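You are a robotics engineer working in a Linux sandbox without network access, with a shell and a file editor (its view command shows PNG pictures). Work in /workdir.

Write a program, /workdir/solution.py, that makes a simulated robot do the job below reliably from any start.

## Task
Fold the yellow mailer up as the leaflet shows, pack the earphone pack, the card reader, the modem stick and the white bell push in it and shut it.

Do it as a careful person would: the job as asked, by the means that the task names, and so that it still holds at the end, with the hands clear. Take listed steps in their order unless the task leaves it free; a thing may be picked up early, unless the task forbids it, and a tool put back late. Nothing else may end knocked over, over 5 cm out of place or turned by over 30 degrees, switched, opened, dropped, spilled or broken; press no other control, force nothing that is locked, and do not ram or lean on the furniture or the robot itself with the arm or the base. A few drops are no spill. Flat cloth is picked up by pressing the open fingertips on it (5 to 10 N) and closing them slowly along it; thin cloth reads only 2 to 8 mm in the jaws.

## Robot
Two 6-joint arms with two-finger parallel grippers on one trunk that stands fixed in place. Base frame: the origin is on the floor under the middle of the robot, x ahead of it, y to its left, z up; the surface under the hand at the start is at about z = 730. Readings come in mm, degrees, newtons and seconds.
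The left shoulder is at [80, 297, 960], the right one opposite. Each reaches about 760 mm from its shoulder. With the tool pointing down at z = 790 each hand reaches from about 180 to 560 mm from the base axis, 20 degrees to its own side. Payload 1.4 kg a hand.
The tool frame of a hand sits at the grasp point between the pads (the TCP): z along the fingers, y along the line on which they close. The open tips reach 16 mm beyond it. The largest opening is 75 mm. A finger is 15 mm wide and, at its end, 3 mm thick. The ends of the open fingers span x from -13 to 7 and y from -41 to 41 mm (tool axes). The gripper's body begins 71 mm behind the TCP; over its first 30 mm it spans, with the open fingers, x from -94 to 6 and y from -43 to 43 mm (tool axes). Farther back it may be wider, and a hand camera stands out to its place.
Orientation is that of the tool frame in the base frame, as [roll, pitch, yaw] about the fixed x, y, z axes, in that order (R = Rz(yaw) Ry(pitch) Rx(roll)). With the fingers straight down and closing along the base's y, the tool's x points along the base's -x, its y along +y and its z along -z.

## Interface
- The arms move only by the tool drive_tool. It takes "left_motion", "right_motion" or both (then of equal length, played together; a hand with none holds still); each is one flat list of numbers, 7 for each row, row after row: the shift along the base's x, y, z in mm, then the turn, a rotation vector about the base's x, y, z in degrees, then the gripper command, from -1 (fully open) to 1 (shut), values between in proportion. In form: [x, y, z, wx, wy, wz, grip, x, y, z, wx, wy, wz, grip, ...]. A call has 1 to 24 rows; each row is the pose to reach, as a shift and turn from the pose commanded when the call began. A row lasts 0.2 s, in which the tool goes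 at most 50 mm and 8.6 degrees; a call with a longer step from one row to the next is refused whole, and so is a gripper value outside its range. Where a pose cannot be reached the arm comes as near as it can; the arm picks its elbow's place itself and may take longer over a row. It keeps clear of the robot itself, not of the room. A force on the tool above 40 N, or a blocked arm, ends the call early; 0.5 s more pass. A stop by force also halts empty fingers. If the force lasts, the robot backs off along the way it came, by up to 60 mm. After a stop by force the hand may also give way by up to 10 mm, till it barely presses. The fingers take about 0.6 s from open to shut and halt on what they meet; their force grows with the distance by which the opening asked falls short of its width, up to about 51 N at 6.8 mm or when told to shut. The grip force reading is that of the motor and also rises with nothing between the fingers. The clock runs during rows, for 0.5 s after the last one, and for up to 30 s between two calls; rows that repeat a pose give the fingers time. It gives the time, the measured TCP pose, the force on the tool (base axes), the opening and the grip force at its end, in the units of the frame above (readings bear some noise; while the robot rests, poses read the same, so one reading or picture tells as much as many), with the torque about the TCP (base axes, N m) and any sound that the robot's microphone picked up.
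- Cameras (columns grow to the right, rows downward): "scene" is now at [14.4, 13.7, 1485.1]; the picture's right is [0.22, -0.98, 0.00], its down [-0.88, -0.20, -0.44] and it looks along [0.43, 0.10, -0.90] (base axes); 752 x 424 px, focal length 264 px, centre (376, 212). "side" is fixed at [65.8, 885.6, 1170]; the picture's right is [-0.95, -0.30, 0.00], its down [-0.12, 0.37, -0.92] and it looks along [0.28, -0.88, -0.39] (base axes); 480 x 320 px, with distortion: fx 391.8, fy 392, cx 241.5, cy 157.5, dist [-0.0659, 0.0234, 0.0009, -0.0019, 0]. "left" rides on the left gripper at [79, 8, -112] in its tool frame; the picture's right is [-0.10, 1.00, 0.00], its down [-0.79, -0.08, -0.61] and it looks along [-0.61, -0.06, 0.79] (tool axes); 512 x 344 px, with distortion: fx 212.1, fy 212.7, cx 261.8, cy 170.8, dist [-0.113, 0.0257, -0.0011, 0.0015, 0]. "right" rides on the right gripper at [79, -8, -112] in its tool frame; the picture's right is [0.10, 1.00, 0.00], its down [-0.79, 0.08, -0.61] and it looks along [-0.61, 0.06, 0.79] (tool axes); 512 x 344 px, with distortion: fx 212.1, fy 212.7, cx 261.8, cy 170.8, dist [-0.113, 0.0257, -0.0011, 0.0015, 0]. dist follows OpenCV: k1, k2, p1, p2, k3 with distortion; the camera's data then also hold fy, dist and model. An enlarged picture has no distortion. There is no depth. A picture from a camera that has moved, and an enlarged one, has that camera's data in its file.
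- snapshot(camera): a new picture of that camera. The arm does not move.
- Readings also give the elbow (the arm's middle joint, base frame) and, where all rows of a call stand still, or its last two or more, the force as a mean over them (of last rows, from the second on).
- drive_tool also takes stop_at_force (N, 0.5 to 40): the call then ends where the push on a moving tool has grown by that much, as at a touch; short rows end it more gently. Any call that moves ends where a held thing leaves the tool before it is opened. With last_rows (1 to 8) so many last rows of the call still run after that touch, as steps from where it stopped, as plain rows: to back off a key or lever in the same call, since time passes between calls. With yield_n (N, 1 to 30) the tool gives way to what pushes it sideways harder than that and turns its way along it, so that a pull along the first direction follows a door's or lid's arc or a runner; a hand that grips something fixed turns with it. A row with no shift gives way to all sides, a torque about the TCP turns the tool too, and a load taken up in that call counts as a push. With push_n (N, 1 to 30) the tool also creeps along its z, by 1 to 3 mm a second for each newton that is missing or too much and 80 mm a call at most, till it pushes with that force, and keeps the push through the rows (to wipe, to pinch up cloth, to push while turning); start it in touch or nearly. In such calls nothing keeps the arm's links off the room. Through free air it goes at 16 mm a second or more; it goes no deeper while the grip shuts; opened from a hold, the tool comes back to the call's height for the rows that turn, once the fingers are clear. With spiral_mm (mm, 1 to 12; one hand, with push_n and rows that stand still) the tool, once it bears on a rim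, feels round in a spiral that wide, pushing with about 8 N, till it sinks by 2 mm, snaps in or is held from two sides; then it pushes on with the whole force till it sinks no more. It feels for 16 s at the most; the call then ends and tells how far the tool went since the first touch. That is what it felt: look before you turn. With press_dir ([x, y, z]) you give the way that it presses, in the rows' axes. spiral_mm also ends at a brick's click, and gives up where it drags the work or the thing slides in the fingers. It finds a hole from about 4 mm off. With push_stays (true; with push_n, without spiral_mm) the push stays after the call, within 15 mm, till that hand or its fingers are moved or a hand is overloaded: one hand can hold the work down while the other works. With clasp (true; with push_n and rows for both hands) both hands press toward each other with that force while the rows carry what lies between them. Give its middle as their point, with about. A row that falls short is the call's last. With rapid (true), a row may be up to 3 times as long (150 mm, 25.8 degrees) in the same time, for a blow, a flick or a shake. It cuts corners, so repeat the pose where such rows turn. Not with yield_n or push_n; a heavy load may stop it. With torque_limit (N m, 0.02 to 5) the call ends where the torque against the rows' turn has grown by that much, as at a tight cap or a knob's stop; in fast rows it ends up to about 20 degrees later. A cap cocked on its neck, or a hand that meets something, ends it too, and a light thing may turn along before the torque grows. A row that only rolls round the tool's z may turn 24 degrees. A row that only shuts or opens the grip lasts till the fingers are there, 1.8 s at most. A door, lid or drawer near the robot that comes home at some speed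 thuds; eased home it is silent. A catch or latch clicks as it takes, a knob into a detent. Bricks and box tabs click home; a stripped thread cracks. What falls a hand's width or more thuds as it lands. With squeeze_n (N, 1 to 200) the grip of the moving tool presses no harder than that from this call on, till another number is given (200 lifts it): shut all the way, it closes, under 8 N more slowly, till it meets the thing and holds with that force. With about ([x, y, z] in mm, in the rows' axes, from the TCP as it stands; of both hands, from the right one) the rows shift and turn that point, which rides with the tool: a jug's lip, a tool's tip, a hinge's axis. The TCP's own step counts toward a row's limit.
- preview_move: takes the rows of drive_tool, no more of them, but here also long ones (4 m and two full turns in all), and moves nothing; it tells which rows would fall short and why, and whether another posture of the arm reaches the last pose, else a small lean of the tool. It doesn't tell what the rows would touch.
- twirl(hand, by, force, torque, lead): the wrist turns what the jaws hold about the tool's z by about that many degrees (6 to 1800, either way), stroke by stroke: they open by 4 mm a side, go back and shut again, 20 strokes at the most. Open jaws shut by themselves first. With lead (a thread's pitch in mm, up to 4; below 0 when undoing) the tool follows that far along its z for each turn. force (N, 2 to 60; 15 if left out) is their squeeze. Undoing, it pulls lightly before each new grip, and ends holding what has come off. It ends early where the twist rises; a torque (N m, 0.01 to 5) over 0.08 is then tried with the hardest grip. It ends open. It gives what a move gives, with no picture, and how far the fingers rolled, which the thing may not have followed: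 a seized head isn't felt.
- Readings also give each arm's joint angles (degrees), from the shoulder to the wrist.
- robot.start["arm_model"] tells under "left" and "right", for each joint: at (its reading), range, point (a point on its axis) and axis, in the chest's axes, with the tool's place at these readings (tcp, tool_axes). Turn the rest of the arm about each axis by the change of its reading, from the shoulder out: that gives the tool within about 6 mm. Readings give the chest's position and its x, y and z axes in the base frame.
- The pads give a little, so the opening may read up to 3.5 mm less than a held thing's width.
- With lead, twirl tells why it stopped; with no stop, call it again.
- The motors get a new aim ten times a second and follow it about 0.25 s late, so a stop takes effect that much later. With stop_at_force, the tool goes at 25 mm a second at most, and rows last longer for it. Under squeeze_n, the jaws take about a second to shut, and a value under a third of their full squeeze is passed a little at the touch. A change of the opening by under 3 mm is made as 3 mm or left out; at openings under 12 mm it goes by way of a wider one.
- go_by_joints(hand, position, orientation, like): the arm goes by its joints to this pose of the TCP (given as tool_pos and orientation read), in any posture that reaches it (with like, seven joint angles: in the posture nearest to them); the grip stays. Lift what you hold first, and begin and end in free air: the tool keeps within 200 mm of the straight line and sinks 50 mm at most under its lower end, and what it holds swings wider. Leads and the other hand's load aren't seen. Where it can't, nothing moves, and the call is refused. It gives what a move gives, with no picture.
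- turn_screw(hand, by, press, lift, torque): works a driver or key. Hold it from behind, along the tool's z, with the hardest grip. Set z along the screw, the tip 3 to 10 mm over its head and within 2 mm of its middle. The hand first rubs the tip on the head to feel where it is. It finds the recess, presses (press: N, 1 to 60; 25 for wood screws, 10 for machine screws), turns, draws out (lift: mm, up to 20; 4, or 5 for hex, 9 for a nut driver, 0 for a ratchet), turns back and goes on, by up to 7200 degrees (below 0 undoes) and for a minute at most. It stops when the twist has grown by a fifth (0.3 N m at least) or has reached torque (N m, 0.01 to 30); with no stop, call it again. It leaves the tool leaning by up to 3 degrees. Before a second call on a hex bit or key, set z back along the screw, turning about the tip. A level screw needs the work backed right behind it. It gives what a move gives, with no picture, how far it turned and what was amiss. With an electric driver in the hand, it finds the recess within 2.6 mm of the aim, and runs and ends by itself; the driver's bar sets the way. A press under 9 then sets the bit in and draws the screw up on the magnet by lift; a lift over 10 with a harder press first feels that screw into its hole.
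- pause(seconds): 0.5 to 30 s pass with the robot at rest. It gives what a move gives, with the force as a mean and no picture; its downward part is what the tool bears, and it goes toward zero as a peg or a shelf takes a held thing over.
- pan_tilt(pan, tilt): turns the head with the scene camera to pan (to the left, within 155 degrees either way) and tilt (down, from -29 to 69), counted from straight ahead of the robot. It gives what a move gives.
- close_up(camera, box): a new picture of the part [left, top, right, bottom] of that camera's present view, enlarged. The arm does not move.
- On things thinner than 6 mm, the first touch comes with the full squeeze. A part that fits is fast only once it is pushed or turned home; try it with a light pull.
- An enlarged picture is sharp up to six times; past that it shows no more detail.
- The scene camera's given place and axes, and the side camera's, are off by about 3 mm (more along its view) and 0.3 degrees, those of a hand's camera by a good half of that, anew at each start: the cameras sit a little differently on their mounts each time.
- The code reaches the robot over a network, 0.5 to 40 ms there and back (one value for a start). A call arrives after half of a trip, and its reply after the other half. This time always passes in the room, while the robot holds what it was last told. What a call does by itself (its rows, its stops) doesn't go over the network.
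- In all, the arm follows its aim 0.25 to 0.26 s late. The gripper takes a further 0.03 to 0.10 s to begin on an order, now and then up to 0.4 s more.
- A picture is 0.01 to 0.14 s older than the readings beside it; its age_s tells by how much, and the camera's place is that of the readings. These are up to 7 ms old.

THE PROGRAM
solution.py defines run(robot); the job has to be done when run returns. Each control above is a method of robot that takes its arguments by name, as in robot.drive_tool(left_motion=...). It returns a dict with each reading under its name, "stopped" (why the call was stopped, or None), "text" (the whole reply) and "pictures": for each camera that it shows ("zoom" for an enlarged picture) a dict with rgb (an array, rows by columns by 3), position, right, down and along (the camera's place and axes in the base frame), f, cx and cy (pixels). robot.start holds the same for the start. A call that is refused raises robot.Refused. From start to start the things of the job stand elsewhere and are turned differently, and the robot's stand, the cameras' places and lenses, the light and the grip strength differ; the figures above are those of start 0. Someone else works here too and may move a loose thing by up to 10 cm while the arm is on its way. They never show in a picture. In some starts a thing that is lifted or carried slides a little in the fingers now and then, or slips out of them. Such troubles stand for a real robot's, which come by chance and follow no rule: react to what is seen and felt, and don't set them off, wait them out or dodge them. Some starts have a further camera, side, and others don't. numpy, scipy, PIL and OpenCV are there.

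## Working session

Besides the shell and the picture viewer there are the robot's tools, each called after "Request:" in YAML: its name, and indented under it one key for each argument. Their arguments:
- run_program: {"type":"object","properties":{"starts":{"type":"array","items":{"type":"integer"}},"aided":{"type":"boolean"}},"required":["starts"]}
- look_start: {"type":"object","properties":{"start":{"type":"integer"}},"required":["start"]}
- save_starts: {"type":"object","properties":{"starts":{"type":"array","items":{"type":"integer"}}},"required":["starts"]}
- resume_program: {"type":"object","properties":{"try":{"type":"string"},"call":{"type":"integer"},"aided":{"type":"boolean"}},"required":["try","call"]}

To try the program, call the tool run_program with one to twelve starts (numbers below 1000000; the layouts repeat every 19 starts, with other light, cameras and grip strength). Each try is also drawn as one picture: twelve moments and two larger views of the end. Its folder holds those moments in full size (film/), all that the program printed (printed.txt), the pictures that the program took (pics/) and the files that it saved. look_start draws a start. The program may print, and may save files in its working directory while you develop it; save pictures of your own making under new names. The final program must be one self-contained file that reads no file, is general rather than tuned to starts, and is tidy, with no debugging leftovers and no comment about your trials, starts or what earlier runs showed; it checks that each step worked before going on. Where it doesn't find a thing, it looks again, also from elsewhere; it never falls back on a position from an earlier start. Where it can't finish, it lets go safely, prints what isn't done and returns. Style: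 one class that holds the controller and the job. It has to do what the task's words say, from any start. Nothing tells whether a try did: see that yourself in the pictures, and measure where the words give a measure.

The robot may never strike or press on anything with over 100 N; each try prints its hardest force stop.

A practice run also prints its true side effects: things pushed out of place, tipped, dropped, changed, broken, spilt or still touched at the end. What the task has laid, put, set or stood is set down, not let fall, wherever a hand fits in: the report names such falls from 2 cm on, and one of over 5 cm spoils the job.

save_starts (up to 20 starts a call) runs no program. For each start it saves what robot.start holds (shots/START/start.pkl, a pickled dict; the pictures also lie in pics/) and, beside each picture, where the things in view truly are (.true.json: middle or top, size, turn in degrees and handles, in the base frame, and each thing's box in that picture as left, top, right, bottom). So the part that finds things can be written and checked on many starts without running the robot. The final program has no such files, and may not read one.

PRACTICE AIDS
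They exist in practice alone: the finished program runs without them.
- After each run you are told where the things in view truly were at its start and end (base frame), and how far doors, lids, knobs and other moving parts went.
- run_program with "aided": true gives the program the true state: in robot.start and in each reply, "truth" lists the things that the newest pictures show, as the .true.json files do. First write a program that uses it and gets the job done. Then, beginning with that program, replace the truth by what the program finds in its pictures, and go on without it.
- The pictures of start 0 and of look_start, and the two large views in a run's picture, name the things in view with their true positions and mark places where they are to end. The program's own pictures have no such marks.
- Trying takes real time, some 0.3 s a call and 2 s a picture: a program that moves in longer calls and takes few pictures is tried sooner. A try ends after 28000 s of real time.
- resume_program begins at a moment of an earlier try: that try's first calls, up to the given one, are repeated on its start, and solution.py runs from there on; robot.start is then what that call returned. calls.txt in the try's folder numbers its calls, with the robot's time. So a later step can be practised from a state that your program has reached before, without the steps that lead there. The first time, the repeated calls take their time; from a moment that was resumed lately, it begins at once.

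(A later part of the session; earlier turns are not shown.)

```bash
cd /workdir && cat mk.sh o.sh && wc -l src/* dev/h.py && cat src/0_head.py
```

```text
#!/bin/bash
# mk.sh EXPERIMENT [RUN MARK]
cd /workdir; cat src/*.py dev/h.py dev/$1.py > solution.py
if [ -n "$2" ]; then python3 - $2 $3 <<'P'
import sys,glob,pickle,base64
d=glob.glob('/workdir/runs/'+sys.argv[1]+'*')[0];m=pickle.load(open(d+'/log.pkl','rb'))['marks'][sys.argv[2]]
open('/workdir/solution.py','a').write('RESUME=%r\n'%base64.b64encode(pickle.dumps(m)));print(d.split('/')[-1],m['n'])
P
fi
python3 -c "import solution"
#!/bin/bash
for d in $(ls -d /workdir/runs/* | tail -${1:-1}); do echo "# $(basename $d)"; cat $d/out.txt; done
  261 src/0_head.py
  135 src/1_motion.py
  137 src/2_vision.py
  129 src/3_hands.py
  179 src/4_walls.py
  112 src/5_sides.py
   75 src/7_shut.py
   13 src/8_run.py
   77 dev/h.py
 1118 total
"""Fold the yellow mailer, pack the four things in it and shut it.

Lengths are in mm, angles in degrees, forces in N. The mailer's own frame has its origin on the table
under the middle of the base, x toward the lid and y to the left. Moves are written for the left hand
and mirrored for the right one.
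"""
import contextlib
import itertools
import re
from collections import namedtuple

import cv2
import numpy as np
from scipy.spatial.transform import Rotation

LEFT, RIGHT = 'left', 'right'
HANDS = (LEFT, RIGHT)
SIDE = {LEFT: 1, RIGHT: -1}
OTHER = {LEFT: RIGHT, RIGHT: LEFT}
TABLE = 730.0
CARD = 3.0
FULL = 75.0
WORK_POSE = np.array([372.0, 0, 0])
SHUTTING_POSE = np.array([408.0, 0, 0])
DOWN = np.diag([-1.0, 1.0, -1.0])

JOINT_LOW = np.array([-146, -86, 20, -86, 4, -116.0])
JOINT_HIGH = np.array([171, 116, 173, 86, 176, 116.0])
JOINT_HOME = np.array([0, 0, 90, 90, 90, 0.0])
JOINT_POINTS = np.array([[60, 0, 919.1], [80, 0, 960], [80, 0, 1224], [325, 0, 1284], [364.5, 0, 1210], [325, 0, 1174.7]])
STIFFNESS = np.array([80, 75, 80, 20, 20, 20.0])
STICTION = np.array([0.24, 0.74, 0.57, 0.48, 0.44, 0.48])
ARM_PRIOR = np.array([3] * 6 + [6, 6, 3] + [2.5] * 3 + [0.5, 0.5, 0.7])

# A fingertip's place: point, the tool's rotation, opening, the tip's shift along the jaws, push.
Aim = namedtuple('Aim', 'point rotation opening shift force')
Panel = namedtuple('Panel', 'parent hinge axis outline')
# A fold: a point on the crease, and the way that the flap points at 0 and at 90 degrees.
Fold = namedtuple('Fold', 'point outward up')
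X, Y, Z = np.eye(3)


def rot(vector):
    return cv2.Rodrigues(np.radians(np.array(vector, float)))[0]


def rx(angle):
    return rot([angle, 0, 0])


def ry(angle):
    return rot([0, angle, 0])


def rz(angle):
    return rot([0, 0, angle])


def rotvec(matrix):
    return np.degrees(Rotation.from_matrix(matrix).as_rotvec())


def sin(angle):
    return np.sin(np.radians(angle))


def cos(angle):
    return np.cos(np.radians(angle))


def unit(vector):
    return vector / max(np.linalg.norm(vector), 1e-6)


def between(a, b, part):
    """The aim that lies this part of the way from one aim to another."""
    turn = rot(part * rotvec(b.rotation @ a.rotation.T)) @ a.rotation
    return Aim(*[u + part * (v - u) for u, v in zip(a, b)])._replace(rotation=turn)


def chain(hand, joints):
    """The tool's place and rotation, and a point on each joint's axis and that axis."""
    side = SIDE[hand]
    homes = JOINT_POINTS + [0, 300 * side, 0]
    directions = np.array([[0, 0, -side], [0, 1, 0], [0, 1, 0], [0, 1, 0], [side, 0, 0], [0, 0, side]], float)
    turn, shift, points, axes = np.eye(3), np.zeros(3), [], []
    for home, direction, angle in zip(homes, directions, joints - JOINT_HOME):
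        points.append(turn @ home + shift)
        axes.append(turn @ direction)
        step = rot(direction * angle)
        shift = shift + turn @ (home - step @ home)
        turn = turn @ step
    return turn @ [281, 300 * side, 1043.7] + shift, turn @ DOWN, np.array(points), np.array(axes)


def inverse(hand, point, rotation, tip, joints):
    """Joint angles near the given ones that bring a tip of the tool to a point. At a joint's limit the tool leans."""
    for _ in range(40):
        at, turn, points, axes = chain(hand, joints)
        at = at + turn @ tip
        miss = np.r_[point - at, 25 * np.radians(rotvec(rotation @ turn.T))]
        jacobian = np.vstack([np.cross(axes, at - points).T, 25 * axes.T])
        for _ in range(2):
            step = np.degrees(np.linalg.solve(jacobian.T @ jacobian + 4 * np.eye(6), jacobian.T @ miss))
            jacobian[:, np.where(step < 0, joints <= JOINT_LOW, joints >= JOINT_HIGH)] = 0
        if np.abs(step).max() < 0.005:
            break
        joints = np.clip(joints + step * min(1, 15 / np.abs(step).max()), JOINT_LOW, JOINT_HIGH)
    return joints


def arm_errors(hand, joints, camera=False):
    """How joint offsets, a shifted base, a shifted camera and a tilted base displace and turn the tool or its camera."""
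    at, turn, points, axes = chain(hand, joints)
    shift = np.hstack([np.radians(np.cross(axes, at - points).T), np.eye(3), camera * turn,
                       np.radians(np.cross(np.eye(3), at - points[0]).T)])
    return np.vstack([shift, np.hstack([axes.T, np.zeros((3, 6)), np.eye(3)])])


def mailer_panels():
    """The flat blank as a tree of hinged panels."""
    def mirrored(outline):
        return [(x, -y) for x, y in reversed(outline)]

    def both(outline):
        return outline + mirrored(outline)

    panels = {
        'base': Panel(None, (0, 0), (1, 0), both([(-61.5, 98.2), (61.5, 98.2)])),
        'front': Panel('base', (-61.5, 0), (0, 1), both(
            [(-113.5, 2), (-115, 5.6), (-118.6, 9.2), (-124.3, 11), (-124.3, 95.3), (-61.5, 95.3)])),
        'back': Panel('base', (61.5, 0), (0, -1), both([(61.5, 95.3), (124.5, 95.3)])),
        'lid': Panel('back', (124.5, 0), (0, -1), both([(124.5, 87.7), (243.5, 87.7)])),
        'flap': Panel('lid', (243.5, 0), (0, -1), both(
            [(243.5, 82.3), (279, 82.3), (287.5, 80.5), (294.5, 76), (299, 69), (300.8, 60.5)])),
    }
    for hand, side in SIDE.items():
        for name, parent, y, outline in (
                ('front ear', 'front', 95.3,
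                 [(-122.3, 95.3), (-120.3, 127), (-106.5, 152.3), (-69, 152.3), (-64.3, 148), (-64.3, 95.3)]),
                ('back ear', 'back', 95.3,
                 [(64.5, 95.3), (64.5, 148), (69, 152.3), (106.5, 152.3), (120.5, 127), (122.3, 95.3)]),
                ('wing', 'lid', 87.7, [(127, 87.7), (128.7, 96), (132.8, 105), (140, 114), (152, 125), (165, 133.5),
                                       (178, 140.7), (218.8, 140.7), (237.4, 87.7)]),
                ('outer', 'base', 98.2,
                 [(-61.5, 98.2), (-63.2, 104), (-63.2, 161.5), (63.2, 161.5), (63.2, 104), (61.5, 98.2)]),
                ('top', hand + ' outer', 161.5, [(-58.8, 161.5), (-58.6, 168.3), (58.6, 168.3), (58.8, 161.5)]),
                ('inner', hand + ' top', 168.3, [(-58.6, 168.3), (-55.7, 229), (55.7, 229), (58.6, 168.3)])):
            panels[f'{hand} {name}'] = Panel(parent, (0, y * side), (side, 0), outline if side > 0 else mirrored(outline))
    return {name: panel._replace(outline=np.array(panel.outline, float)) for name, panel in panels.items()}


PANELS = mailer_panels()


def panel_frames(pose, angles):
    """For each panel the rotation and shift that take the flat blank's points to the base frame."""
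    frames = {'base': (rz(pose[2]), np.array([pose[0], pose[1], TABLE + CARD / 2]))}
    for name, panel in PANELS.items():
        if panel.parent:
            turn, shift = frames[panel.parent]
            fold, hinge = rot(np.r_[panel.axis, 0] * angles.get(name, 0)), np.r_[panel.hinge, 0]
            frames[name] = turn @ fold, shift + turn @ (hinge - fold @ hinge)
    return frames


def on_flap(fold, angle, radius, gap=0.0):
    """A point on a turned flap's outer face or a gap off it, and the ways along the flap and into the fold."""
    along = cos(angle) * fold.outward + sin(angle) * fold.up
    inward = cos(angle) * fold.up - sin(angle) * fold.outward
    return fold.point + radius * along - (CARD / 2 + gap) * inward, along, inward


SIDE_FOLD = Fold(np.array([0, 98.2, CARD / 2]), Y, Z)


def wall_fold(end, y):
    """The front (-1) or back (1) wall's fold."""
    return Fold(np.array([61.5 * end, y, CARD / 2]), end * X, Z)


def base_fold(y):
    """The back crease, with the base as the part that turns."""
    return wall_fold(1, y)._replace(outward=-X)


def lid_fold(y):
    return Fold(np.array([61.5, y, 64.5]), Z, -X)


def flap_fold(lid, y):
    return Fold(*on_flap(lid_fold(y), lid, 119, -CARD / 2))


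def ear_fold(end, wall, height):
    point, _, inward = on_flap(wall_fold(end, 95.3), wall, height, -CARD / 2)
    return Fold(point, Y, inward)


def wing_fold(lid, height):
    point, _, inward = on_flap(lid_fold(87.7), lid, height, -CARD / 2)
    return Fold(point, Y, inward)


def inside(outline, points):
    a, b, x, y = outline, np.roll(outline, -1, 0), points[..., :1], points[..., 1:2]
    with np.errstate(all='ignore'):
        crossing = a[:, 0] + (y - a[:, 1]) * (b[:, 0] - a[:, 0]) / (b[:, 1] - a[:, 1])
        return (((a[:, 1] > y) != (b[:, 1] > y)) & (x < crossing)).sum(-1) % 2 == 1


def rim(outline, step):
    """Points along an outline, each with its outward direction."""
    after = np.roll(outline, -1, 0)
    sense = np.sign(np.sum(outline[:, 0] * after[:, 1] - outline[:, 1] * after[:, 0]))
    rows = []
    for a, b in zip(outline, after):
        length = np.linalg.norm(b - a)
        count, (x, y) = int(round(length / step)), sense * (b - a) / length
        rows += [np.r_[a + (b - a) * (i + 0.5) / count, y, -x] for i in range(count)]
    return np.array(rows)


def blank_rim(step):
    """The same for the outer edge of the whole flat blank, without the tabs."""
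    rows = np.vstack([rim(panel.outline, step) for panel in PANELS.values()])
    for reach in (1.5, 5.5):
        rows = rows[~np.any([inside(p.outline, rows[:, :2] + reach * rows[:, 2:]) for p in PANELS.values()], 0)]
    return rows[~((np.abs(rows[:, 1]) > 228) & (np.abs(np.abs(rows[:, 0]) - 32) < 14))]


def project(picture, points):
    offset = points - picture['position']
    depth = offset @ picture['along']
    depth = np.where(depth > 5, depth, np.nan)
    x, y = offset @ picture['right'] / depth, offset @ picture['down'] / depth
    if picture.get('dist') is not None:
        k1, k2, p1, p2, k3 = picture['dist']
        r = x * x + y * y
        gain = 1 + k1 * r + k2 * r * r + k3 * r ** 3
        x, y = x * gain + 2 * p1 * x * y + p2 * (r + 2 * x * x), y * gain + p1 * (r + 2 * y * y) + 2 * p2 * x * y
    return np.stack([picture['cx'] + picture['f'] * x, picture['cy'] + picture.get('fy', picture['f']) * y], -1) - 0.5


def displaced(picture, change, about):
    """The picture with its camera shifted by change[:3] and turned by change[3:] about a point."""
    turn = rot(change[3:])
    axes = {key: turn @ picture[key] for key in ('right', 'down', 'along')}
    return {**picture, **axes, 'position': about + change[:3] + turn @ (picture['position'] - about)}


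def sample(image, pixels):
    pixels = np.nan_to_num(pixels, nan=-9).astype(np.float32)
    return cv2.remap(image, pixels[..., 0], pixels[..., 1], cv2.INTER_LINEAR,
                     borderMode=cv2.BORDER_CONSTANT, borderValue=(np.nan,) * 4)


class Unfinished(Exception):
    """A step that did not work."""
```

```bash
cd /workdir && cat src/1_motion.py src/2_vision.py
```

```text
class MailerJob:
    def __init__(self, robot):
        self.robot = robot
        self.now = robot.start
        self.pose = np.zeros(3)
        self.angles = {name: 0.0 for name, panel in PANELS.items() if panel.parent}
        self.scene = None
        self.scene_error = np.zeros(6)
        self.arm = {hand: np.zeros(len(ARM_PRIOR)) for hand in HANDS}
        self.aims, self.ordered, self.joints, self.slack = {}, {}, {}, {}
        self.adrift = set()
        self.carrying = False
        self.clicks = 0
        self.room = 595.0
        self.latched = set()
        for hand in HANDS:
            self.take_reading(hand)

    # ------------------------------------------------------------------ moving the arms

    def call(self, control, **arguments):
        reply = getattr(self.robot, control)(**arguments)
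        if 'left_tool_pos' in reply:
            self.now = reply
        self.clicks += str(reply.get('heard')).count('click')
        return reply

    def read_joints(self, hand):
        return np.delete(self.now[hand + '_joint angles'], 2)

    def read_tool(self, hand):
        turn = Rotation.from_euler('xyz', self.now[hand + '_orientation'], degrees=True).as_matrix()
        return np.array(self.now[hand + '_tool_pos'], float), turn

    def true_tool(self, hand):
        place, turn = self.read_tool(hand)
        error = arm_errors(hand, self.read_joints(hand)) @ self.arm[hand]
        return place + error[:3], rot(error[3:]) @ turn

    def take_reading(self, hand):
        """Go on from where the hand is, as the robot does after a stop."""
        place, turn = self.true_tool(hand)
        opening = self.aims[hand].opening if hand in self.aims else FULL
        self.aims[hand] = Aim(place + turn @ [-1, 0, 16], turn, opening, 0, np.zeros(3))
        self.ordered[hand] = self.read_tool(hand)
        self.joints[hand] = self.read_joints(hand)
        self.slack[hand] = np.zeros(6)

    def aim(self, hand, point, angles, opening=0, finger=0, force=(0, 0, 0), pose=None, tilt=np.eye(3)):
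        """A fingertip's place in the mailer's frame, or in the frame of another pose on the table.

        angles: the yaw, the tilt of the jaws' line and the tilt about that line. At yaw 0 the jaws close
        along y and finger 1 is the outer one; at yaw -90 they close along x and finger 1 is the far one.
        """
        pose = self.pose if pose is None else pose
        mirror = np.diag([1, SIDE[hand], 1])
        frame = rz(pose[2]) @ mirror
        turn = frame @ tilt @ rz(angles[0]) @ rx(-angles[1]) @ ry(-angles[2]) @ DOWN @ mirror
        return Aim(frame @ point + [pose[0], pose[1], TABLE], turn, opening, SIDE[hand] * finger * opening / 2, frame @ force)

    def tip(self, hand, finger=0):
        """Where that fingertip is now, in the same terms."""
        place, turn = self.true_tool(hand)
        point = place + turn @ [-1, SIDE[hand] * finger * self.now[hand + '_opening'] / 2, 16]
        return rz(-self.pose[2]) @ (point - [self.pose[0], self.pose[1], TABLE]) * [1, SIDE[hand], 1]

    def miss(self, hand):
        """The way from where the aimed fingertip is to where it should be."""
        place, turn = self.true_tool(hand)
        return self.aims[hand].point - place - turn @ [-1, self.aims[hand].shift, 16]

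    def order(self, hand, aim):
        """The pose to command so that the soft, sticking arm really comes to the aim and pushes as asked."""
        tip = np.array([-1, aim.shift, 16])
        error = arm_errors(hand, self.joints[hand]) @ self.arm[hand]
        rotation = rot(-error[3:]) @ aim.rotation
        joints = inverse(hand, aim.point - error[:3] + (rotation - aim.rotation) @ tip, rotation, tip, self.joints[hand])
        at, turn, points, axes = chain(hand, joints)
        joints = joints + np.degrees(np.cross(axes, at + turn @ tip - points) @ aim.force / 1000 / STIFFNESS)
        self.slack[hand] = np.clip(self.slack[hand] + (joints - self.joints[hand]) / 0.2, -1, 1)
        self.joints[hand] = joints = np.clip(joints, JOINT_LOW, JOINT_HIGH)
        return chain(hand, joints + self.slack[hand] * STICTION)[:2]

    def move(self, paths, speed=1.0, wait=0, **options):
        """Take each hand through its aims, the hands in step with each other."""
        paths = {hand: [path] if isinstance(path, Aim) else path for hand, path in paths.items()}
        rows = {hand: [] for hand in paths}
        for index in range(max(len(path) for path in paths.values())):
            legs = {hand: (self.aims[hand], path[min(index, len(path) - 1)]) for hand, path in paths.items()}
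            count = int(np.ceil(max(max(np.linalg.norm(b.point - a.point) / 30, np.linalg.norm(b.force - a.force) / 8,
                                        np.linalg.norm(rotvec(b.rotation @ a.rotation.T)) / 6, 0.01)
                                    for a, b in legs.values()) / speed))
            for hand, (a, b) in legs.items():
                for part in np.linspace(0, 1, count + 1)[1:]:
                    aim = between(a, b, part)
                    rows[hand].append((*self.order(hand, aim), np.clip(aim.opening, 0, FULL)))
                self.aims[hand] = b
        self.drive({hand: path + path[-1:] * wait for hand, path in rows.items()}, **options)

    def drive(self, rows, **options):
        """Play rows of commanded poses. Card that springs out of the jaws is no reason to leave off."""
        resumed = 0
        while any(rows.values()):
            motions, played = {}, 24
            for hand, path in rows.items():
                place, turn = self.ordered[hand]
                motions[hand + '_motion'] = [float(value) for at, to, opening in path[:played]
                                             for value in (*(at - place), *rotvec(to @ turn.T), 1 - 2 * opening / FULL)]
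                self.ordered[hand] = path[:played][-1][:2]
            reply = self.call('drive_tool', **motions, rapid='push_n' not in options, **options)
            stop = reply['stopped'] or any('out of reach' in key for key in reply) and 'a pose was out of reach'
            if stop:
                self.adrift.update(HANDS)
                if 'left the tool' not in stop or self.carrying or resumed > 3:
                    for hand in HANDS:
                        self.take_reading(hand)
                    raise Unfinished(stop)
                count, row = max(map(len, rows.values())), re.search(r'row (\d+)', stop)
                rows = {hand: rows.get(hand, [(*self.ordered[hand], self.aims[hand].opening)] * count) for hand in HANDS}
                self.ordered = {hand: self.read_tool(hand) for hand in HANDS}
                played, resumed = min(int(row[1]), count) - 1 if row else 0, resumed + 1
            rows = {hand: path[played:] for hand, path in rows.items()}

    def parked(self, hand):
        return self.aim(hand, (300, 400, 170), (0, 0, 10), FULL, pose=np.zeros(3))

    def rest_exactly(self, hand):
        """Park by an absolute move, which also settles what the robot takes as its commanded pose."""
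        aim = self.parked(hand)
        place, turn = self.order(hand, aim)
        self.call('go_by_joints', hand=hand, position=place.tolist(),
                  orientation=Rotation.from_matrix(turn).as_euler('xyz', degrees=True).tolist())
        self.aims[hand], self.ordered[hand] = aim, (place, turn)
        self.adrift.discard(hand)

    # ------------------------------------------------------------------ seeing

    @staticmethod
    def with_colours(picture):
        picture = {key: np.array(value) if isinstance(value, list) else value for key, value in picture.items()}
        smooth = cv2.GaussianBlur(picture['rgb'].astype(np.float32), (0, 0), 0.7)
        yellow = (smooth[..., 0] + smooth[..., 1]) / 2 - smooth[..., 2]
        return {**picture, 'smooth': smooth, 'yellow': yellow, 'chroma': yellow / (smooth.mean(2) + 12), 'value': smooth.max(2)}

    def snapshot(self, camera):
        return self.with_colours(self.call('snapshot', camera=camera)['pictures'][camera])

    def enlarged(self, points):
        """A close picture from the head of the part of the table that holds these points."""
        pixels = project(self.scene, points)
        size = np.array(self.scene['rgb'].shape[1::-1])
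        half = size * min(0.5, np.max(np.ptp(pixels, axis=0) / 2 / size))
        middle = np.clip((pixels.min(0) + pixels.max(0)) / 2, half, size - half)
        box = np.r_[middle - half, middle + half].round().astype(int).tolist()
        picture = self.with_colours(self.call('close_up', camera='scene', box=box)['pictures']['zoom'])
        return displaced(picture, self.scene_error, picture['position'])

    @staticmethod
    def from_above(picture, layer, xs, ys, height):
        grid = np.stack([*np.meshgrid(xs, ys, indexing='ij'), np.full((len(xs), len(ys)), TABLE + height)], -1)
        return sample(picture[layer], project(picture, grid))

    def find_blank(self, picture):
        """The flat blank's rough pose, by matching its shape with what is yellow."""
        cell, half = 5.0, 66
        xs, ys = np.arange(-250, 1000, cell), np.arange(-700, 700, cell)
        chroma, value = (np.nan_to_num(self.from_above(picture, layer, xs, ys, CARD)) for layer in ('chroma', 'value'))
        seen = np.where((chroma > 0.42) & (value > 90), 1, np.where(value > 70, -1, -0.2)).astype(np.float32)
        found = []
        for yaw in range(-90, 91, 3):
            shape = np.zeros((2 * half + 1,) * 2, np.uint8)
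            for panel in PANELS.values():
                corners = panel.outline @ rz(yaw)[:2, :2].T / cell + half
                cv2.fillPoly(shape, [(corners[:, ::-1] * 16).astype(np.int32)], 1, shift=4)
            template = 2 * shape.astype(np.float32) - cv2.dilate(shape, np.ones((9, 9), np.uint8))
            _, score, _, (column, row) = cv2.minMaxLoc(cv2.matchTemplate(seen, template, cv2.TM_CCORR))
            found.append((score / shape.sum(), xs[row + half], ys[column + half], yaw))
        score, *pose = max(found)
        return np.array(pose) if score > 0.5 else None

    @staticmethod
    def yellow_edges(picture, pixels, normals, reach):
        """How far along each normal the yellow ends, and whether it does."""
        steps = np.arange(-reach - 3, reach + 3.01, 0.5)
        lines = pixels[:, None] + steps[None, :, None] * normals[:, None]
        yellow, chroma, value = (sample(picture[layer], lines) for layer in ('yellow', 'chroma', 'value'))
        slope, steps = np.nan_to_num(yellow[:, 5:-7] - yellow[:, 7:-5]), steps[6:-6]
        border = (chroma[:, :-12] > 0.42) & (chroma[:, 12:] < 0.25) & (value[:, 12:] > 0.35 * value[:, :-12])
        score = np.where(border, slope, 0) * np.exp(-0.5 * (steps / (reach + 1)) ** 2)
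        best, rows = score.argmax(1), np.arange(len(pixels))
        found = (score[rows, best] > 8) & (best > 0) & (best < len(steps) - 1)
        best = np.clip(best, 1, len(steps) - 2)
        before, peak, after = (slope[rows, best + k] for k in (-1, 0, 1))
        fine = np.clip((before - after) / 2 / np.minimum(before - 2 * peak + after, -1e-6), -1, 1)
        return steps[best] + fine / 2, found

    def fit_flat(self, picture, model, spread, reaches):
        """Fit the flat blank's edge. model(x) gives the camera and the pose; returns x, its information, the points met."""
        edge = blank_rim(5)
        points, outward = np.c_[edge[:, :2], np.full(len(edge), CARD)], np.c_[edge[:, 2:], np.zeros(len(edge))]

        def pixels(x, shift=0):
            camera, pose = model(x)
            return project(camera, (points + shift) @ rz(pose[2]).T + [pose[0], pose[1], TABLE])

        x, prior = np.zeros(len(spread)), np.diag(np.array(spread, float) ** -2)
        for reach in reaches:
            at = pixels(x)
            normals = (pixels(x, np.cross([0, 0, 1], outward)) - at)[:, ::-1] * [1, -1]
            normals *= (np.sign(np.sum((pixels(x, outward) - at) * normals, 1)) / np.linalg.norm(normals, axis=1))[:, None]
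            gaps, found = self.yellow_edges(picture, at, normals, reach)
            jacobian = np.stack([np.sum((pixels(x + 0.05 * e) - at) * normals, 1) / 0.05 for e in np.eye(len(x))], 1)[found]
            gaps, step = gaps[found], np.zeros(len(x))
            for _ in range(6):
                weights = 1 / (1 + ((gaps - jacobian @ step) / (0.2 * reach + 0.2)) ** 2) / (0.25 * reach + 0.5) ** 2
                information = jacobian.T @ (jacobian * weights[:, None]) + prior
                step = np.linalg.solve(information, jacobian.T @ (weights * gaps) - prior @ x)
            x = x + step
        return x, information, int(np.sum(np.abs(gaps - jacobian @ step) < 1))

    def survey(self):
        """Find the flat blank and make it the mark that the head camera is trued by."""
        for pan, tilt in ((0, 62), (15, 55), (-15, 55)):
            self.call('pan_tilt', pan=pan, tilt=tilt)
            self.scene, self.scene_error = self.snapshot('scene'), np.zeros(6)
            rough = self.find_blank(self.scene)
            if rough is None:
                continue
            edge = blank_rim(20)
            picture = self.enlarged(np.c_[edge[:, :2] + 30 * edge[:, 2:], np.zeros(len(edge))] @ rz(rough[2]).T
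                                    + [rough[0], rough[1], TABLE])
            x, _, met = self.fit_flat(picture, lambda x: (displaced(picture, x[3:], picture['position']), rough + x[:3]),
                                      [30, 30, 10, 3, 3, 4, 0.4, 0.4, 0.4], (16, 10, 6, 4, 2, 2))
            if met > 120:
                self.pose, self.scene_error = rough + x[:3], x[3:]
                return
        raise Unfinished('the mailer was not found')

    def calibrate(self):
        """Learn from the hand cameras' views of the flat blank where the hands really are."""
        views = [((330, 50, 60), (-90, 0, 35)), ((400, 90, 60), (0, 10, 30)), ((440, 70, 90), (-70, 10, 20)),
                 ((350, 60, 70), (-30, -10, 0)), ((300, 230, 70), (-50, 0, 10)), ((380, 200, 70), (-15, 45, 30)),
                 ((470, 220, 80), (-100, -10, 25)), ((290, 210, 90), (-5, 12, 0))]
        seen = {hand: [] for hand in HANDS}
        middle = np.array([0, self.pose[1] / 2, 0])
        for index in range(len(views)):
            self.move({hand: self.aim(hand, *views[(index + 4 * (hand == RIGHT)) % len(views)], FULL, pose=middle)
                       for hand in HANDS}, speed=2, wait=1)
            for hand in HANDS:
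                picture, joints, place = self.snapshot(hand), self.read_joints(hand), self.read_tool(hand)[0]
                errors = arm_errors(hand, joints, camera=True)
                guess = errors @ self.arm[hand]
                x, information, met = self.fit_flat(picture, lambda x: (displaced(picture, guess + x, place), self.pose),
                                                    [15] * 3 + [5] * 3, (30, 20, 12, 8, 5, 3, 2, 2))
                self.note('view', hand, index, guess + x, x, met)
                if met > 50:
                    noise = 0.3 * np.linalg.inv(information) + np.diag([1.0] * 3 + [0.25] * 3) ** 2
                    seen[hand].append((errors, guess + x, np.linalg.inv(noise)))
                    self.arm[hand] = self.fit_arm(seen[hand])
        for hand in HANDS:
            if len(seen[hand]) < 4:
                raise Unfinished(f'the {hand} hand camera does not show the mailer')

    @staticmethod
    def fit_arm(views):
        weights = np.ones(len(views))
        for _ in range(5):
            normal = sum(k * a.T @ w @ a for k, (a, y, w) in zip(weights, views)) + np.diag(ARM_PRIOR ** -2.0)
            fit = np.linalg.solve(normal, sum(k * a.T @ w @ y for k, (a, y, w) in zip(weights, views)))
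            weights = [1 / (1 + (y - a @ fit) @ w @ (y - a @ fit) / 30) for a, y, w in views]
        return fit
```

```bash
cd /workdir && cat src/3_hands.py src/4_walls.py
```

```text
    # ------------------------------------------------------------------ ways of handling card

    @staticmethod
    def raised(aim, height):
        return aim._replace(point=aim.point + height * Z, force=np.zeros(3))

    @staticmethod
    def backed_off(aim, distance):
        return aim._replace(point=aim.point - distance * aim.rotation[:, 2], force=np.zeros(3))

    @staticmethod
    def above(aim, distance):
        """Backed off along the fingers, but no nearer to the robot's own body."""
        way = np.maximum(-distance * aim.rotation[:, 2], [0, -np.inf, 0])
        return aim._replace(point=aim.point + way, force=np.zeros(3))

    def standing_on(self, aim):
        """The aim raised so that the lowest corner of the fingertips, not their middle, comes to its height."""
        return self.raised(aim, 6.5 * abs(aim.rotation[2, 0]) + (aim.opening / 2 + 3) * abs(aim.rotation[2, 1]))

    def settle(self, *hands, within=3, most=5):
        """Lean harder toward the aims until the fingertips have got there, as seen from above."""
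        given = {hand: self.aims[hand].force for hand in hands}
        for _ in range(4):
            misses = {hand: self.miss(hand) * [1, 1, 0] for hand in hands}
            if max(np.linalg.norm(miss) for miss in misses.values()) < within:
                break
            self.move({hand: self.aims[hand]._replace(
                force=np.clip(self.aims[hand].force + 0.25 * miss, given[hand] - most, given[hand] + most))
                for hand, miss in misses.items()}, speed=0.3)

    def press(self, aims, push):
        """Come down gently and press toward the table."""
        self.move({hand: [self.above(aim, 110), self.above(aim, 30), self.raised(aim, 10)]
                   for hand, aim in aims.items()}, speed=2)
        self.move({hand: self.raised(aim, -2) for hand, aim in aims.items()}, speed=0.2)
        self.move({hand: aim._replace(force=-push * Z) for hand, aim in aims.items()}, speed=0.6)

    def hold(self, hand, x, y, angles, opening=0):
        self.press({hand: self.standing_on(self.aim(hand, (x, y, CARD), angles, opening))}, 19)
        self.st(hand, 'hold')

    def braced(self, hand, path, holding):
        """Paths for both hands: one works, and the other pushes back from where it holds the mailer."""
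        return {hand: path, OTHER[hand]: [holding._replace(force=holding.force - 0.75 * aim.force * [1, 1, 0]) for aim in path]}

    def let_go(self, *hands):
        aims = {hand: self.aims[hand] for hand in hands}
        self.move({hand: [aim._replace(force=aim.force * part) for part in (0.5, 0.2)]
                   + [self.raised(aim, 6), self.above(aim, 30), self.above(aim, 110)] for hand, aim in aims.items()})

    def shut_on_card(self, hand, aim):
        self.move({hand: aim._replace(opening=0)}, wait=4)
        if self.now[hand + '_opening'] < 1:
            raise Unfinished('the fingers closed beside the card')

    def pinch(self, hand, aim):
        """Come along a wall from its free edge and take it by its faces."""
        aim = aim._replace(opening=36)
        self.move({hand: [self.above(aim, 130), self.backed_off(aim, 55)]}, speed=2)
        self.move({hand: aim})
        self.shut_on_card(hand, aim)

    def unpinch(self, hand):
        aim = self.raised(self.aims[hand], 0)
        self.move({hand: aim}, speed=0.5)
        self.move({hand: aim._replace(opening=30)}, wait=2)
        self.move({hand: [self.backed_off(self.aims[hand], 50), self.above(self.aims[hand], 100)]})

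    def crease(self, hand, fold, keys, push, opening=0, finger=0):
        """Fold a flap right over with a fingertip, keep it there until the crease has set, and let it come back.

        keys: rows of the fold's angle, the fingertip's distance from the crease and the hand's three angles.
        """
        keys = np.array(keys, float)

        def aim(angle, lead=(0, 0)):
            radius, *angles = (np.interp(angle, keys[:, 0], column) for column in keys.T[1:])
            point, along, inward = on_flap(fold, angle, radius)
            return self.aim(hand, point, angles, opening, finger, lead[0] * along + lead[1] * inward)

        first, last = keys[[0, -1], 0]
        self.move({hand: [self.above(aim(first), 110), self.above(aim(first), 40)]}, speed=2)
        self.move({hand: aim(first)})
        lead, wanted = np.array([0, push], float), first + 25
        for _ in range(16):
            self.move({hand: aim(wanted, lead)}, speed=0.7)
            out, up = np.array([fold.outward, fold.up]) @ (self.tip(hand, finger) - fold.point)
            radius = np.hypot(out, up)
            angle = (np.degrees(np.arctan2(up, out) + CARD / 2 / radius) + 90) % 360 - 90
            if angle > last - 3:
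                break
            miss = np.array([np.interp(wanted, keys[:, 0], keys[:, 1]) - radius, radius * np.radians(wanted - angle)])
            lead, wanted = np.clip(lead + 0.12 * miss, [-3, 0], [3, 2 * push + 2]), min(angle + 20, last + 2)
        self.st(hand, 'creased %.0f r%.0f %s' % (angle, radius, lead), finger)
        self.call('pause', seconds=6)
        self.move({hand: [aim(angle) for angle in np.linspace(last, last / 2 - 8, 6)]}, speed=0.8)
        self.move({hand: self.backed_off(self.aims[hand], 100)}, speed=1.5)

    def park(self, *hands):
        self.move({hand: self.parked(hand) for hand in hands}, speed=2)
        for hand in self.adrift.intersection(hands):
            self.rest_exactly(hand)

    def clear_hands(self):
        """Let go of the mailer wherever the hands are, and take them away."""
        for hand in sorted(HANDS, key=lambda hand: -self.true_tool(hand)[0][2]):
            aim = self.aims[hand]
            aim = aim._replace(opening=max(aim.opening, 24))
            for path in ([self.raised(aim, 2)] * 3 + [self.above(aim, 45)], self.raised(self.above(aim, 70), 60)):
                with contextlib.suppress(Unfinished):
                    self.move({hand: path}, squeeze_n=200)
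        self.park(*HANDS)

    def until(self, done, step, what, tries=3):
        """Do a step, and do it again if the camera does not show that it has worked."""
        for _ in range(tries):
            if done():
                return
            try:
                step()
                self.park(*HANDS)
            except Unfinished as trouble:
                print(f'{what}: {trouble}')
                self.clear_hands()
            self.look()
        if not done():
            raise Unfinished(f'{what} did not work')

    # ------------------------------------------------------------------ the front and back walls and their ears

    def slide(self, pose):
        """Carry the flat blank over the table, with a fingertip in the notch at each side of its waist."""
        start = self.pose

        def spot(hand, part):
            x, y, yaw = start + part * (pose - start)
            return (rz(yaw) @ [132, 119 * SIDE[hand], 0] + [x, y, 1]) * [1, SIDE[hand], 1]

        def aim(hand, part, drag=0):
            way = unit(spot(hand, part + 0.1) - spot(hand, part))
            lean = 12 * unit(spot(hand, 1) - spot(hand, 0))[0]
            return self.aim(hand, spot(hand, part), (-90, lean, 5), force=drag * way - 4 * Z, pose=np.zeros(3))

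        self.press({hand: aim(hand, 0) for hand in HANDS}, 4)
        self.st(LEFT, 'landed'); self.st(RIGHT, 'landed')
        self.adrift.update(HANDS)
        self.move({hand: [aim(hand, part, 5) for part in np.linspace(0, 1, 5)] for hand in HANDS}, speed=0.16, push_n=2)
        self.pose = pose
        self.st(LEFT, 'slid'); self.st(RIGHT, 'slid')
        self.settle(*HANDS, within=5)
        self.st(LEFT, 'settled'); self.st(RIGHT, 'settled')
        self.let_go(*HANDS)

    def lay_out(self):
        """Bring the blank to where a hand gets at its front edge. Where the table is short, it has to lie aslant."""
        def nearest(yaw):
            return 232 + 134 * cos(yaw) - 7 * sin(abs(yaw))

        def depth(yaw):
            return 297 * cos(yaw) + 72 * sin(abs(yaw))

        def placed():
            x, y, yaw = self.pose
            return nearest(yaw) - 10 < x < min(420, self.room + 12 - depth(yaw)) and abs(y) < 85

        x, y, yaw = self.pose
        self.room = max(self.room, x + depth(yaw))
        yaw = np.copysign(next((a for a in np.arange(abs(yaw), 50) if nearest(a) + depth(a) <= self.room), 50), yaw)
        goal = np.array([np.clip(x, nearest(yaw), 395), np.clip(y, -60, 60), yaw])
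        self.until(placed, lambda: self.slide(goal), 'laying out the blank', 4)

    def pry_front(self, hand, push):
        """Lift the front edge by the grip of a pad on it, so far that the back crease keeps it off the table."""
        def aim(angle, out=0, push=0, lift=0):
            point, along, inward = on_flap(base_fold(80), angle, 185.8 + out)
            return self.aim(hand, point, (-90, -4 - 0.7 * angle, 0), 65, -1, lift * inward - push * along)

        def caught():
            return np.linalg.norm(self.tip(hand, -1) - base_fold(80).point) > 170

        holding = self.aims[OTHER[hand]]
        self.move({hand: [self.raised(aim(0, -10), 100), self.raised(aim(0, 8), 12)]}, speed=2)
        self.move({hand: [aim(0, 8), aim(0, 8, 0, -3)]}, speed=0.3)
        self.st(hand, 'table', -1)
        self.move(self.braced(hand, [aim(0, 0, 6, -4)], holding), speed=0.3)
        for down in (8, 12, 16, 20):
            self.move(self.braced(hand, [aim(0, 0, 6, -down)], holding), speed=0.3)
            self.st(hand, 'down %d' % down, -1)
            if self.tip(hand, -1)[2] < 0.3:
                break
        self.move(self.braced(hand, [aim(0, 0, push, -down)], holding), speed=0.35, wait=1)
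        self.st(hand, 'pushed %d' % push, -1)
        for path, speed in (([aim(0, 0, push, -2), aim(1, 0, push), aim(5, 0, push, 1), aim(12, 0, push, 1.5)], 0.17),
                            ([aim(angle, 0, push, 1.5) for angle in (20, 27, 34)], 0.2)):
            self.move(self.braced(hand, path, holding), speed=speed)
            self.st(hand, 'lift', -1)
            if not caught():
                self.move(self.braced(hand, [self.raised(self.aims[hand], 30)], holding))
                raise Unfinished('the edge slipped off the finger')
        self.move(self.braced(hand, [aim(26, 0, 0.8 * push), aim(18, 0, 0.5 * push), aim(13, 0, 1), aim(11, 14)], holding),
                  speed=0.5)
        self.st(hand, 'off', -1)

    def on_front(self, hand, base, wall, push=0, y=45, pose=None):
        """A pinch on the front wall, with the base swung up about the back crease and the wall at this angle to the table."""
        hinge = on_flap(base_fold(y), base, 123, -CARD / 2)[0]
        point = on_flap(Fold(hinge, -X, Z), wall, 35, -CARD / 2)[0]
        return self.aim(hand, point, (-90, wall - 90, 20), force=-push * Z, pose=pose)

    def lift_front(self, hand, push):
        """Get a finger under the front edge, take the front wall by its faces and stand it up."""
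        def hook(angle, tilt, depth, opening, push=0, out=0):
            point, along, inward = on_flap(base_fold(76), angle, 185.8 + out)
            aim = self.aim(hand, point, (-90, -tilt, 20), opening, -1, push * (cos(tilt) * X + sin(tilt) * Z))
            return self.backed_off(aim, -depth)._replace(force=aim.force)

        self.hold(OTHER[hand], 108, 25, (-90, 12, 35))
        if self.angles['back'] < 7:
            self.pry_front(hand, push)
        else:
            self.move({hand: [self.raised(hook(12, 20, 16, 45), 90), self.raised(hook(12, 20, 16, 45, out=14), 40)]}, speed=2)
        self.move({hand: [hook(12, 20, 16, 45, out=14), hook(5.5, 20, 16, 45, out=14), hook(5.5, 20, 16, 45),
                          hook(6.5, 20, 16, 45, 2.5)]}, speed=0.6)
        self.st(hand, 'hook', -1)
        self.move({hand: [hook(13, 32, 20, 36, 3), hook(20, 44, 25, 28, 3), hook(27, 54, 29, 20, 2.5)]}, speed=0.6)
        self.st(hand, 'shelf', -1)
        self.shut_on_card(hand, self.on_front(hand, 26, 34, -2, 66))
        self.st(hand, 'pinched')
        self.angles.update(front=50, back=10)
        self.move({hand: [self.on_front(hand, base, wall, push, 66)
                          for base, wall, push in ((23, 52, 0), (16, 70, 2), (8, 84, 3), (0, 92, 4))]}, speed=0.7)
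        self.st(hand, 'stood')
        self.let_go(OTHER[hand])
        self.park(OTHER[hand])

    def carry(self, hand, pose, y):
        """Take the mailer to another pose by the pinch on its front wall."""
        start, self.pose = self.pose, np.array(pose, float)
        self.move({hand: [self.on_front(hand, 0, 90, 1, y, start + part * (self.pose - start))
                          for part in np.linspace(0, 1, 5)]}, speed=0.7)
        self.settle(hand)
        self.st(hand, 'carried')

    def start_walls(self, hand, push):
        """Break in the front crease, and the back crease by swinging the base up against the held back wall."""
        if self.angles['front'] < 35:
            self.lift_front(hand, push)
        else:
            self.pinch(hand, self.on_front(hand, 0, max(self.angles['front'], 62), 0, 66))
        self.carry(hand, (np.clip(self.room - 290, 300, WORK_POSE[0]), 0, 0), 66)
        self.hold(OTHER[hand], 108, 25, (-90, 12, 35))
        self.move({hand: [self.on_front(hand, base, 90, 0, 66) for base in (15, 30, 45, 60, 73, 85)]}, wait=8)
        self.st(hand, 'swung')
        self.angles.update(front=58, back=35)
        self.let_go(OTHER[hand])
        self.park(OTHER[hand])
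        self.move({hand: [self.on_front(hand, base, 90, 2, 66) for base in (70, 55, 40, 25, 12, 0)]})
        self.carry(hand, WORK_POSE, 66)
        self.move({hand: [self.on_front(hand, 0, wall, 3, 66) for wall in (100, 110, 110, 110, 90, 62)]})
        self.unpinch(hand)

    def crease_front(self):
        self.hold(RIGHT, 20, 60, (-90, 0, 35))
        first = min(self.angles['front'] - 25, 45)
        self.angles['front'] = 80
        self.crease(LEFT, wall_fold(-1, 50), [(first, 56, -90, -12, 20), (60, 50, -90, -12, 20), (142, 48, -90, -5, 20)], 5, 35, -1)
        self.let_go(RIGHT)

    def crease_back(self):
        """Push the back wall over by the root of a wing, where the finger is clear of the lid."""
        self.hold(RIGHT, 0, 195, (-90, 0, 35), FULL)
        first = min(self.angles['back'] - 11, 36)
        self.angles['back'] = 78
        self.crease(LEFT, wall_fold(1, 104),
                    [(first, 184, -90, 2, 45), (40, 160, -90, 4, 45), (90, 150, -90, 4, 40), (148, 150, -90, 5, 40)], 1.5, 40, 1)
        self.let_go(RIGHT)

    def fold_ears(self, hand):
        self.hold(OTHER[hand], 0, 195, (-90, 0, 35), FULL)
        for wall, end, height, keys in (
                ('front', -1, 27, [(-25, 48, -90, 0, 50), (20, 52, -90, 0, 50), (60, 52, -90, 0, 45),
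                                   (100, 46, -90, 0, 30), (156, 42, -90, 5, 15)]),
                ('back', 1, 40, [(-25, 45, -90, -10, 60), (40, 45, -90, -15, 55), (158, 42, -90, -20, 10)])):
            name = f'{hand} {wall} ear'
            if self.angles[name] < 80:
                self.angles[name] = 90
                self.crease(hand, ear_fold(end, self.angles[wall], height), keys, 1.5)
        self.let_go(OTHER[hand])

    def raise_walls(self):
        def start():
            if self.angles['front'] < 35:
                self.lay_out()
            self.mark('slid')
            self.start_walls(LEFT if self.pose[2] < 0 else RIGHT, next(pushes))

        pushes = itertools.cycle((12, 14, 11))
        self.until(lambda: self.angles['front'] > 35 and self.angles['back'] > 22, start, 'starting the walls', 7)
        self.mark('started')
        self.until(lambda: self.angles['front'] > 70, self.crease_front, 'creasing the front wall')
        self.until(lambda: self.angles['back'] > 65, self.crease_back, 'creasing the back wall')

    def turn_in_ears(self):
        for hand in HANDS:
            self.until(lambda: min(self.angles[f'{hand} {wall} ear'] for wall in ('front', 'back')) >= 80,
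                       lambda: self.fold_ears(hand), f'folding the {hand} ears')
```

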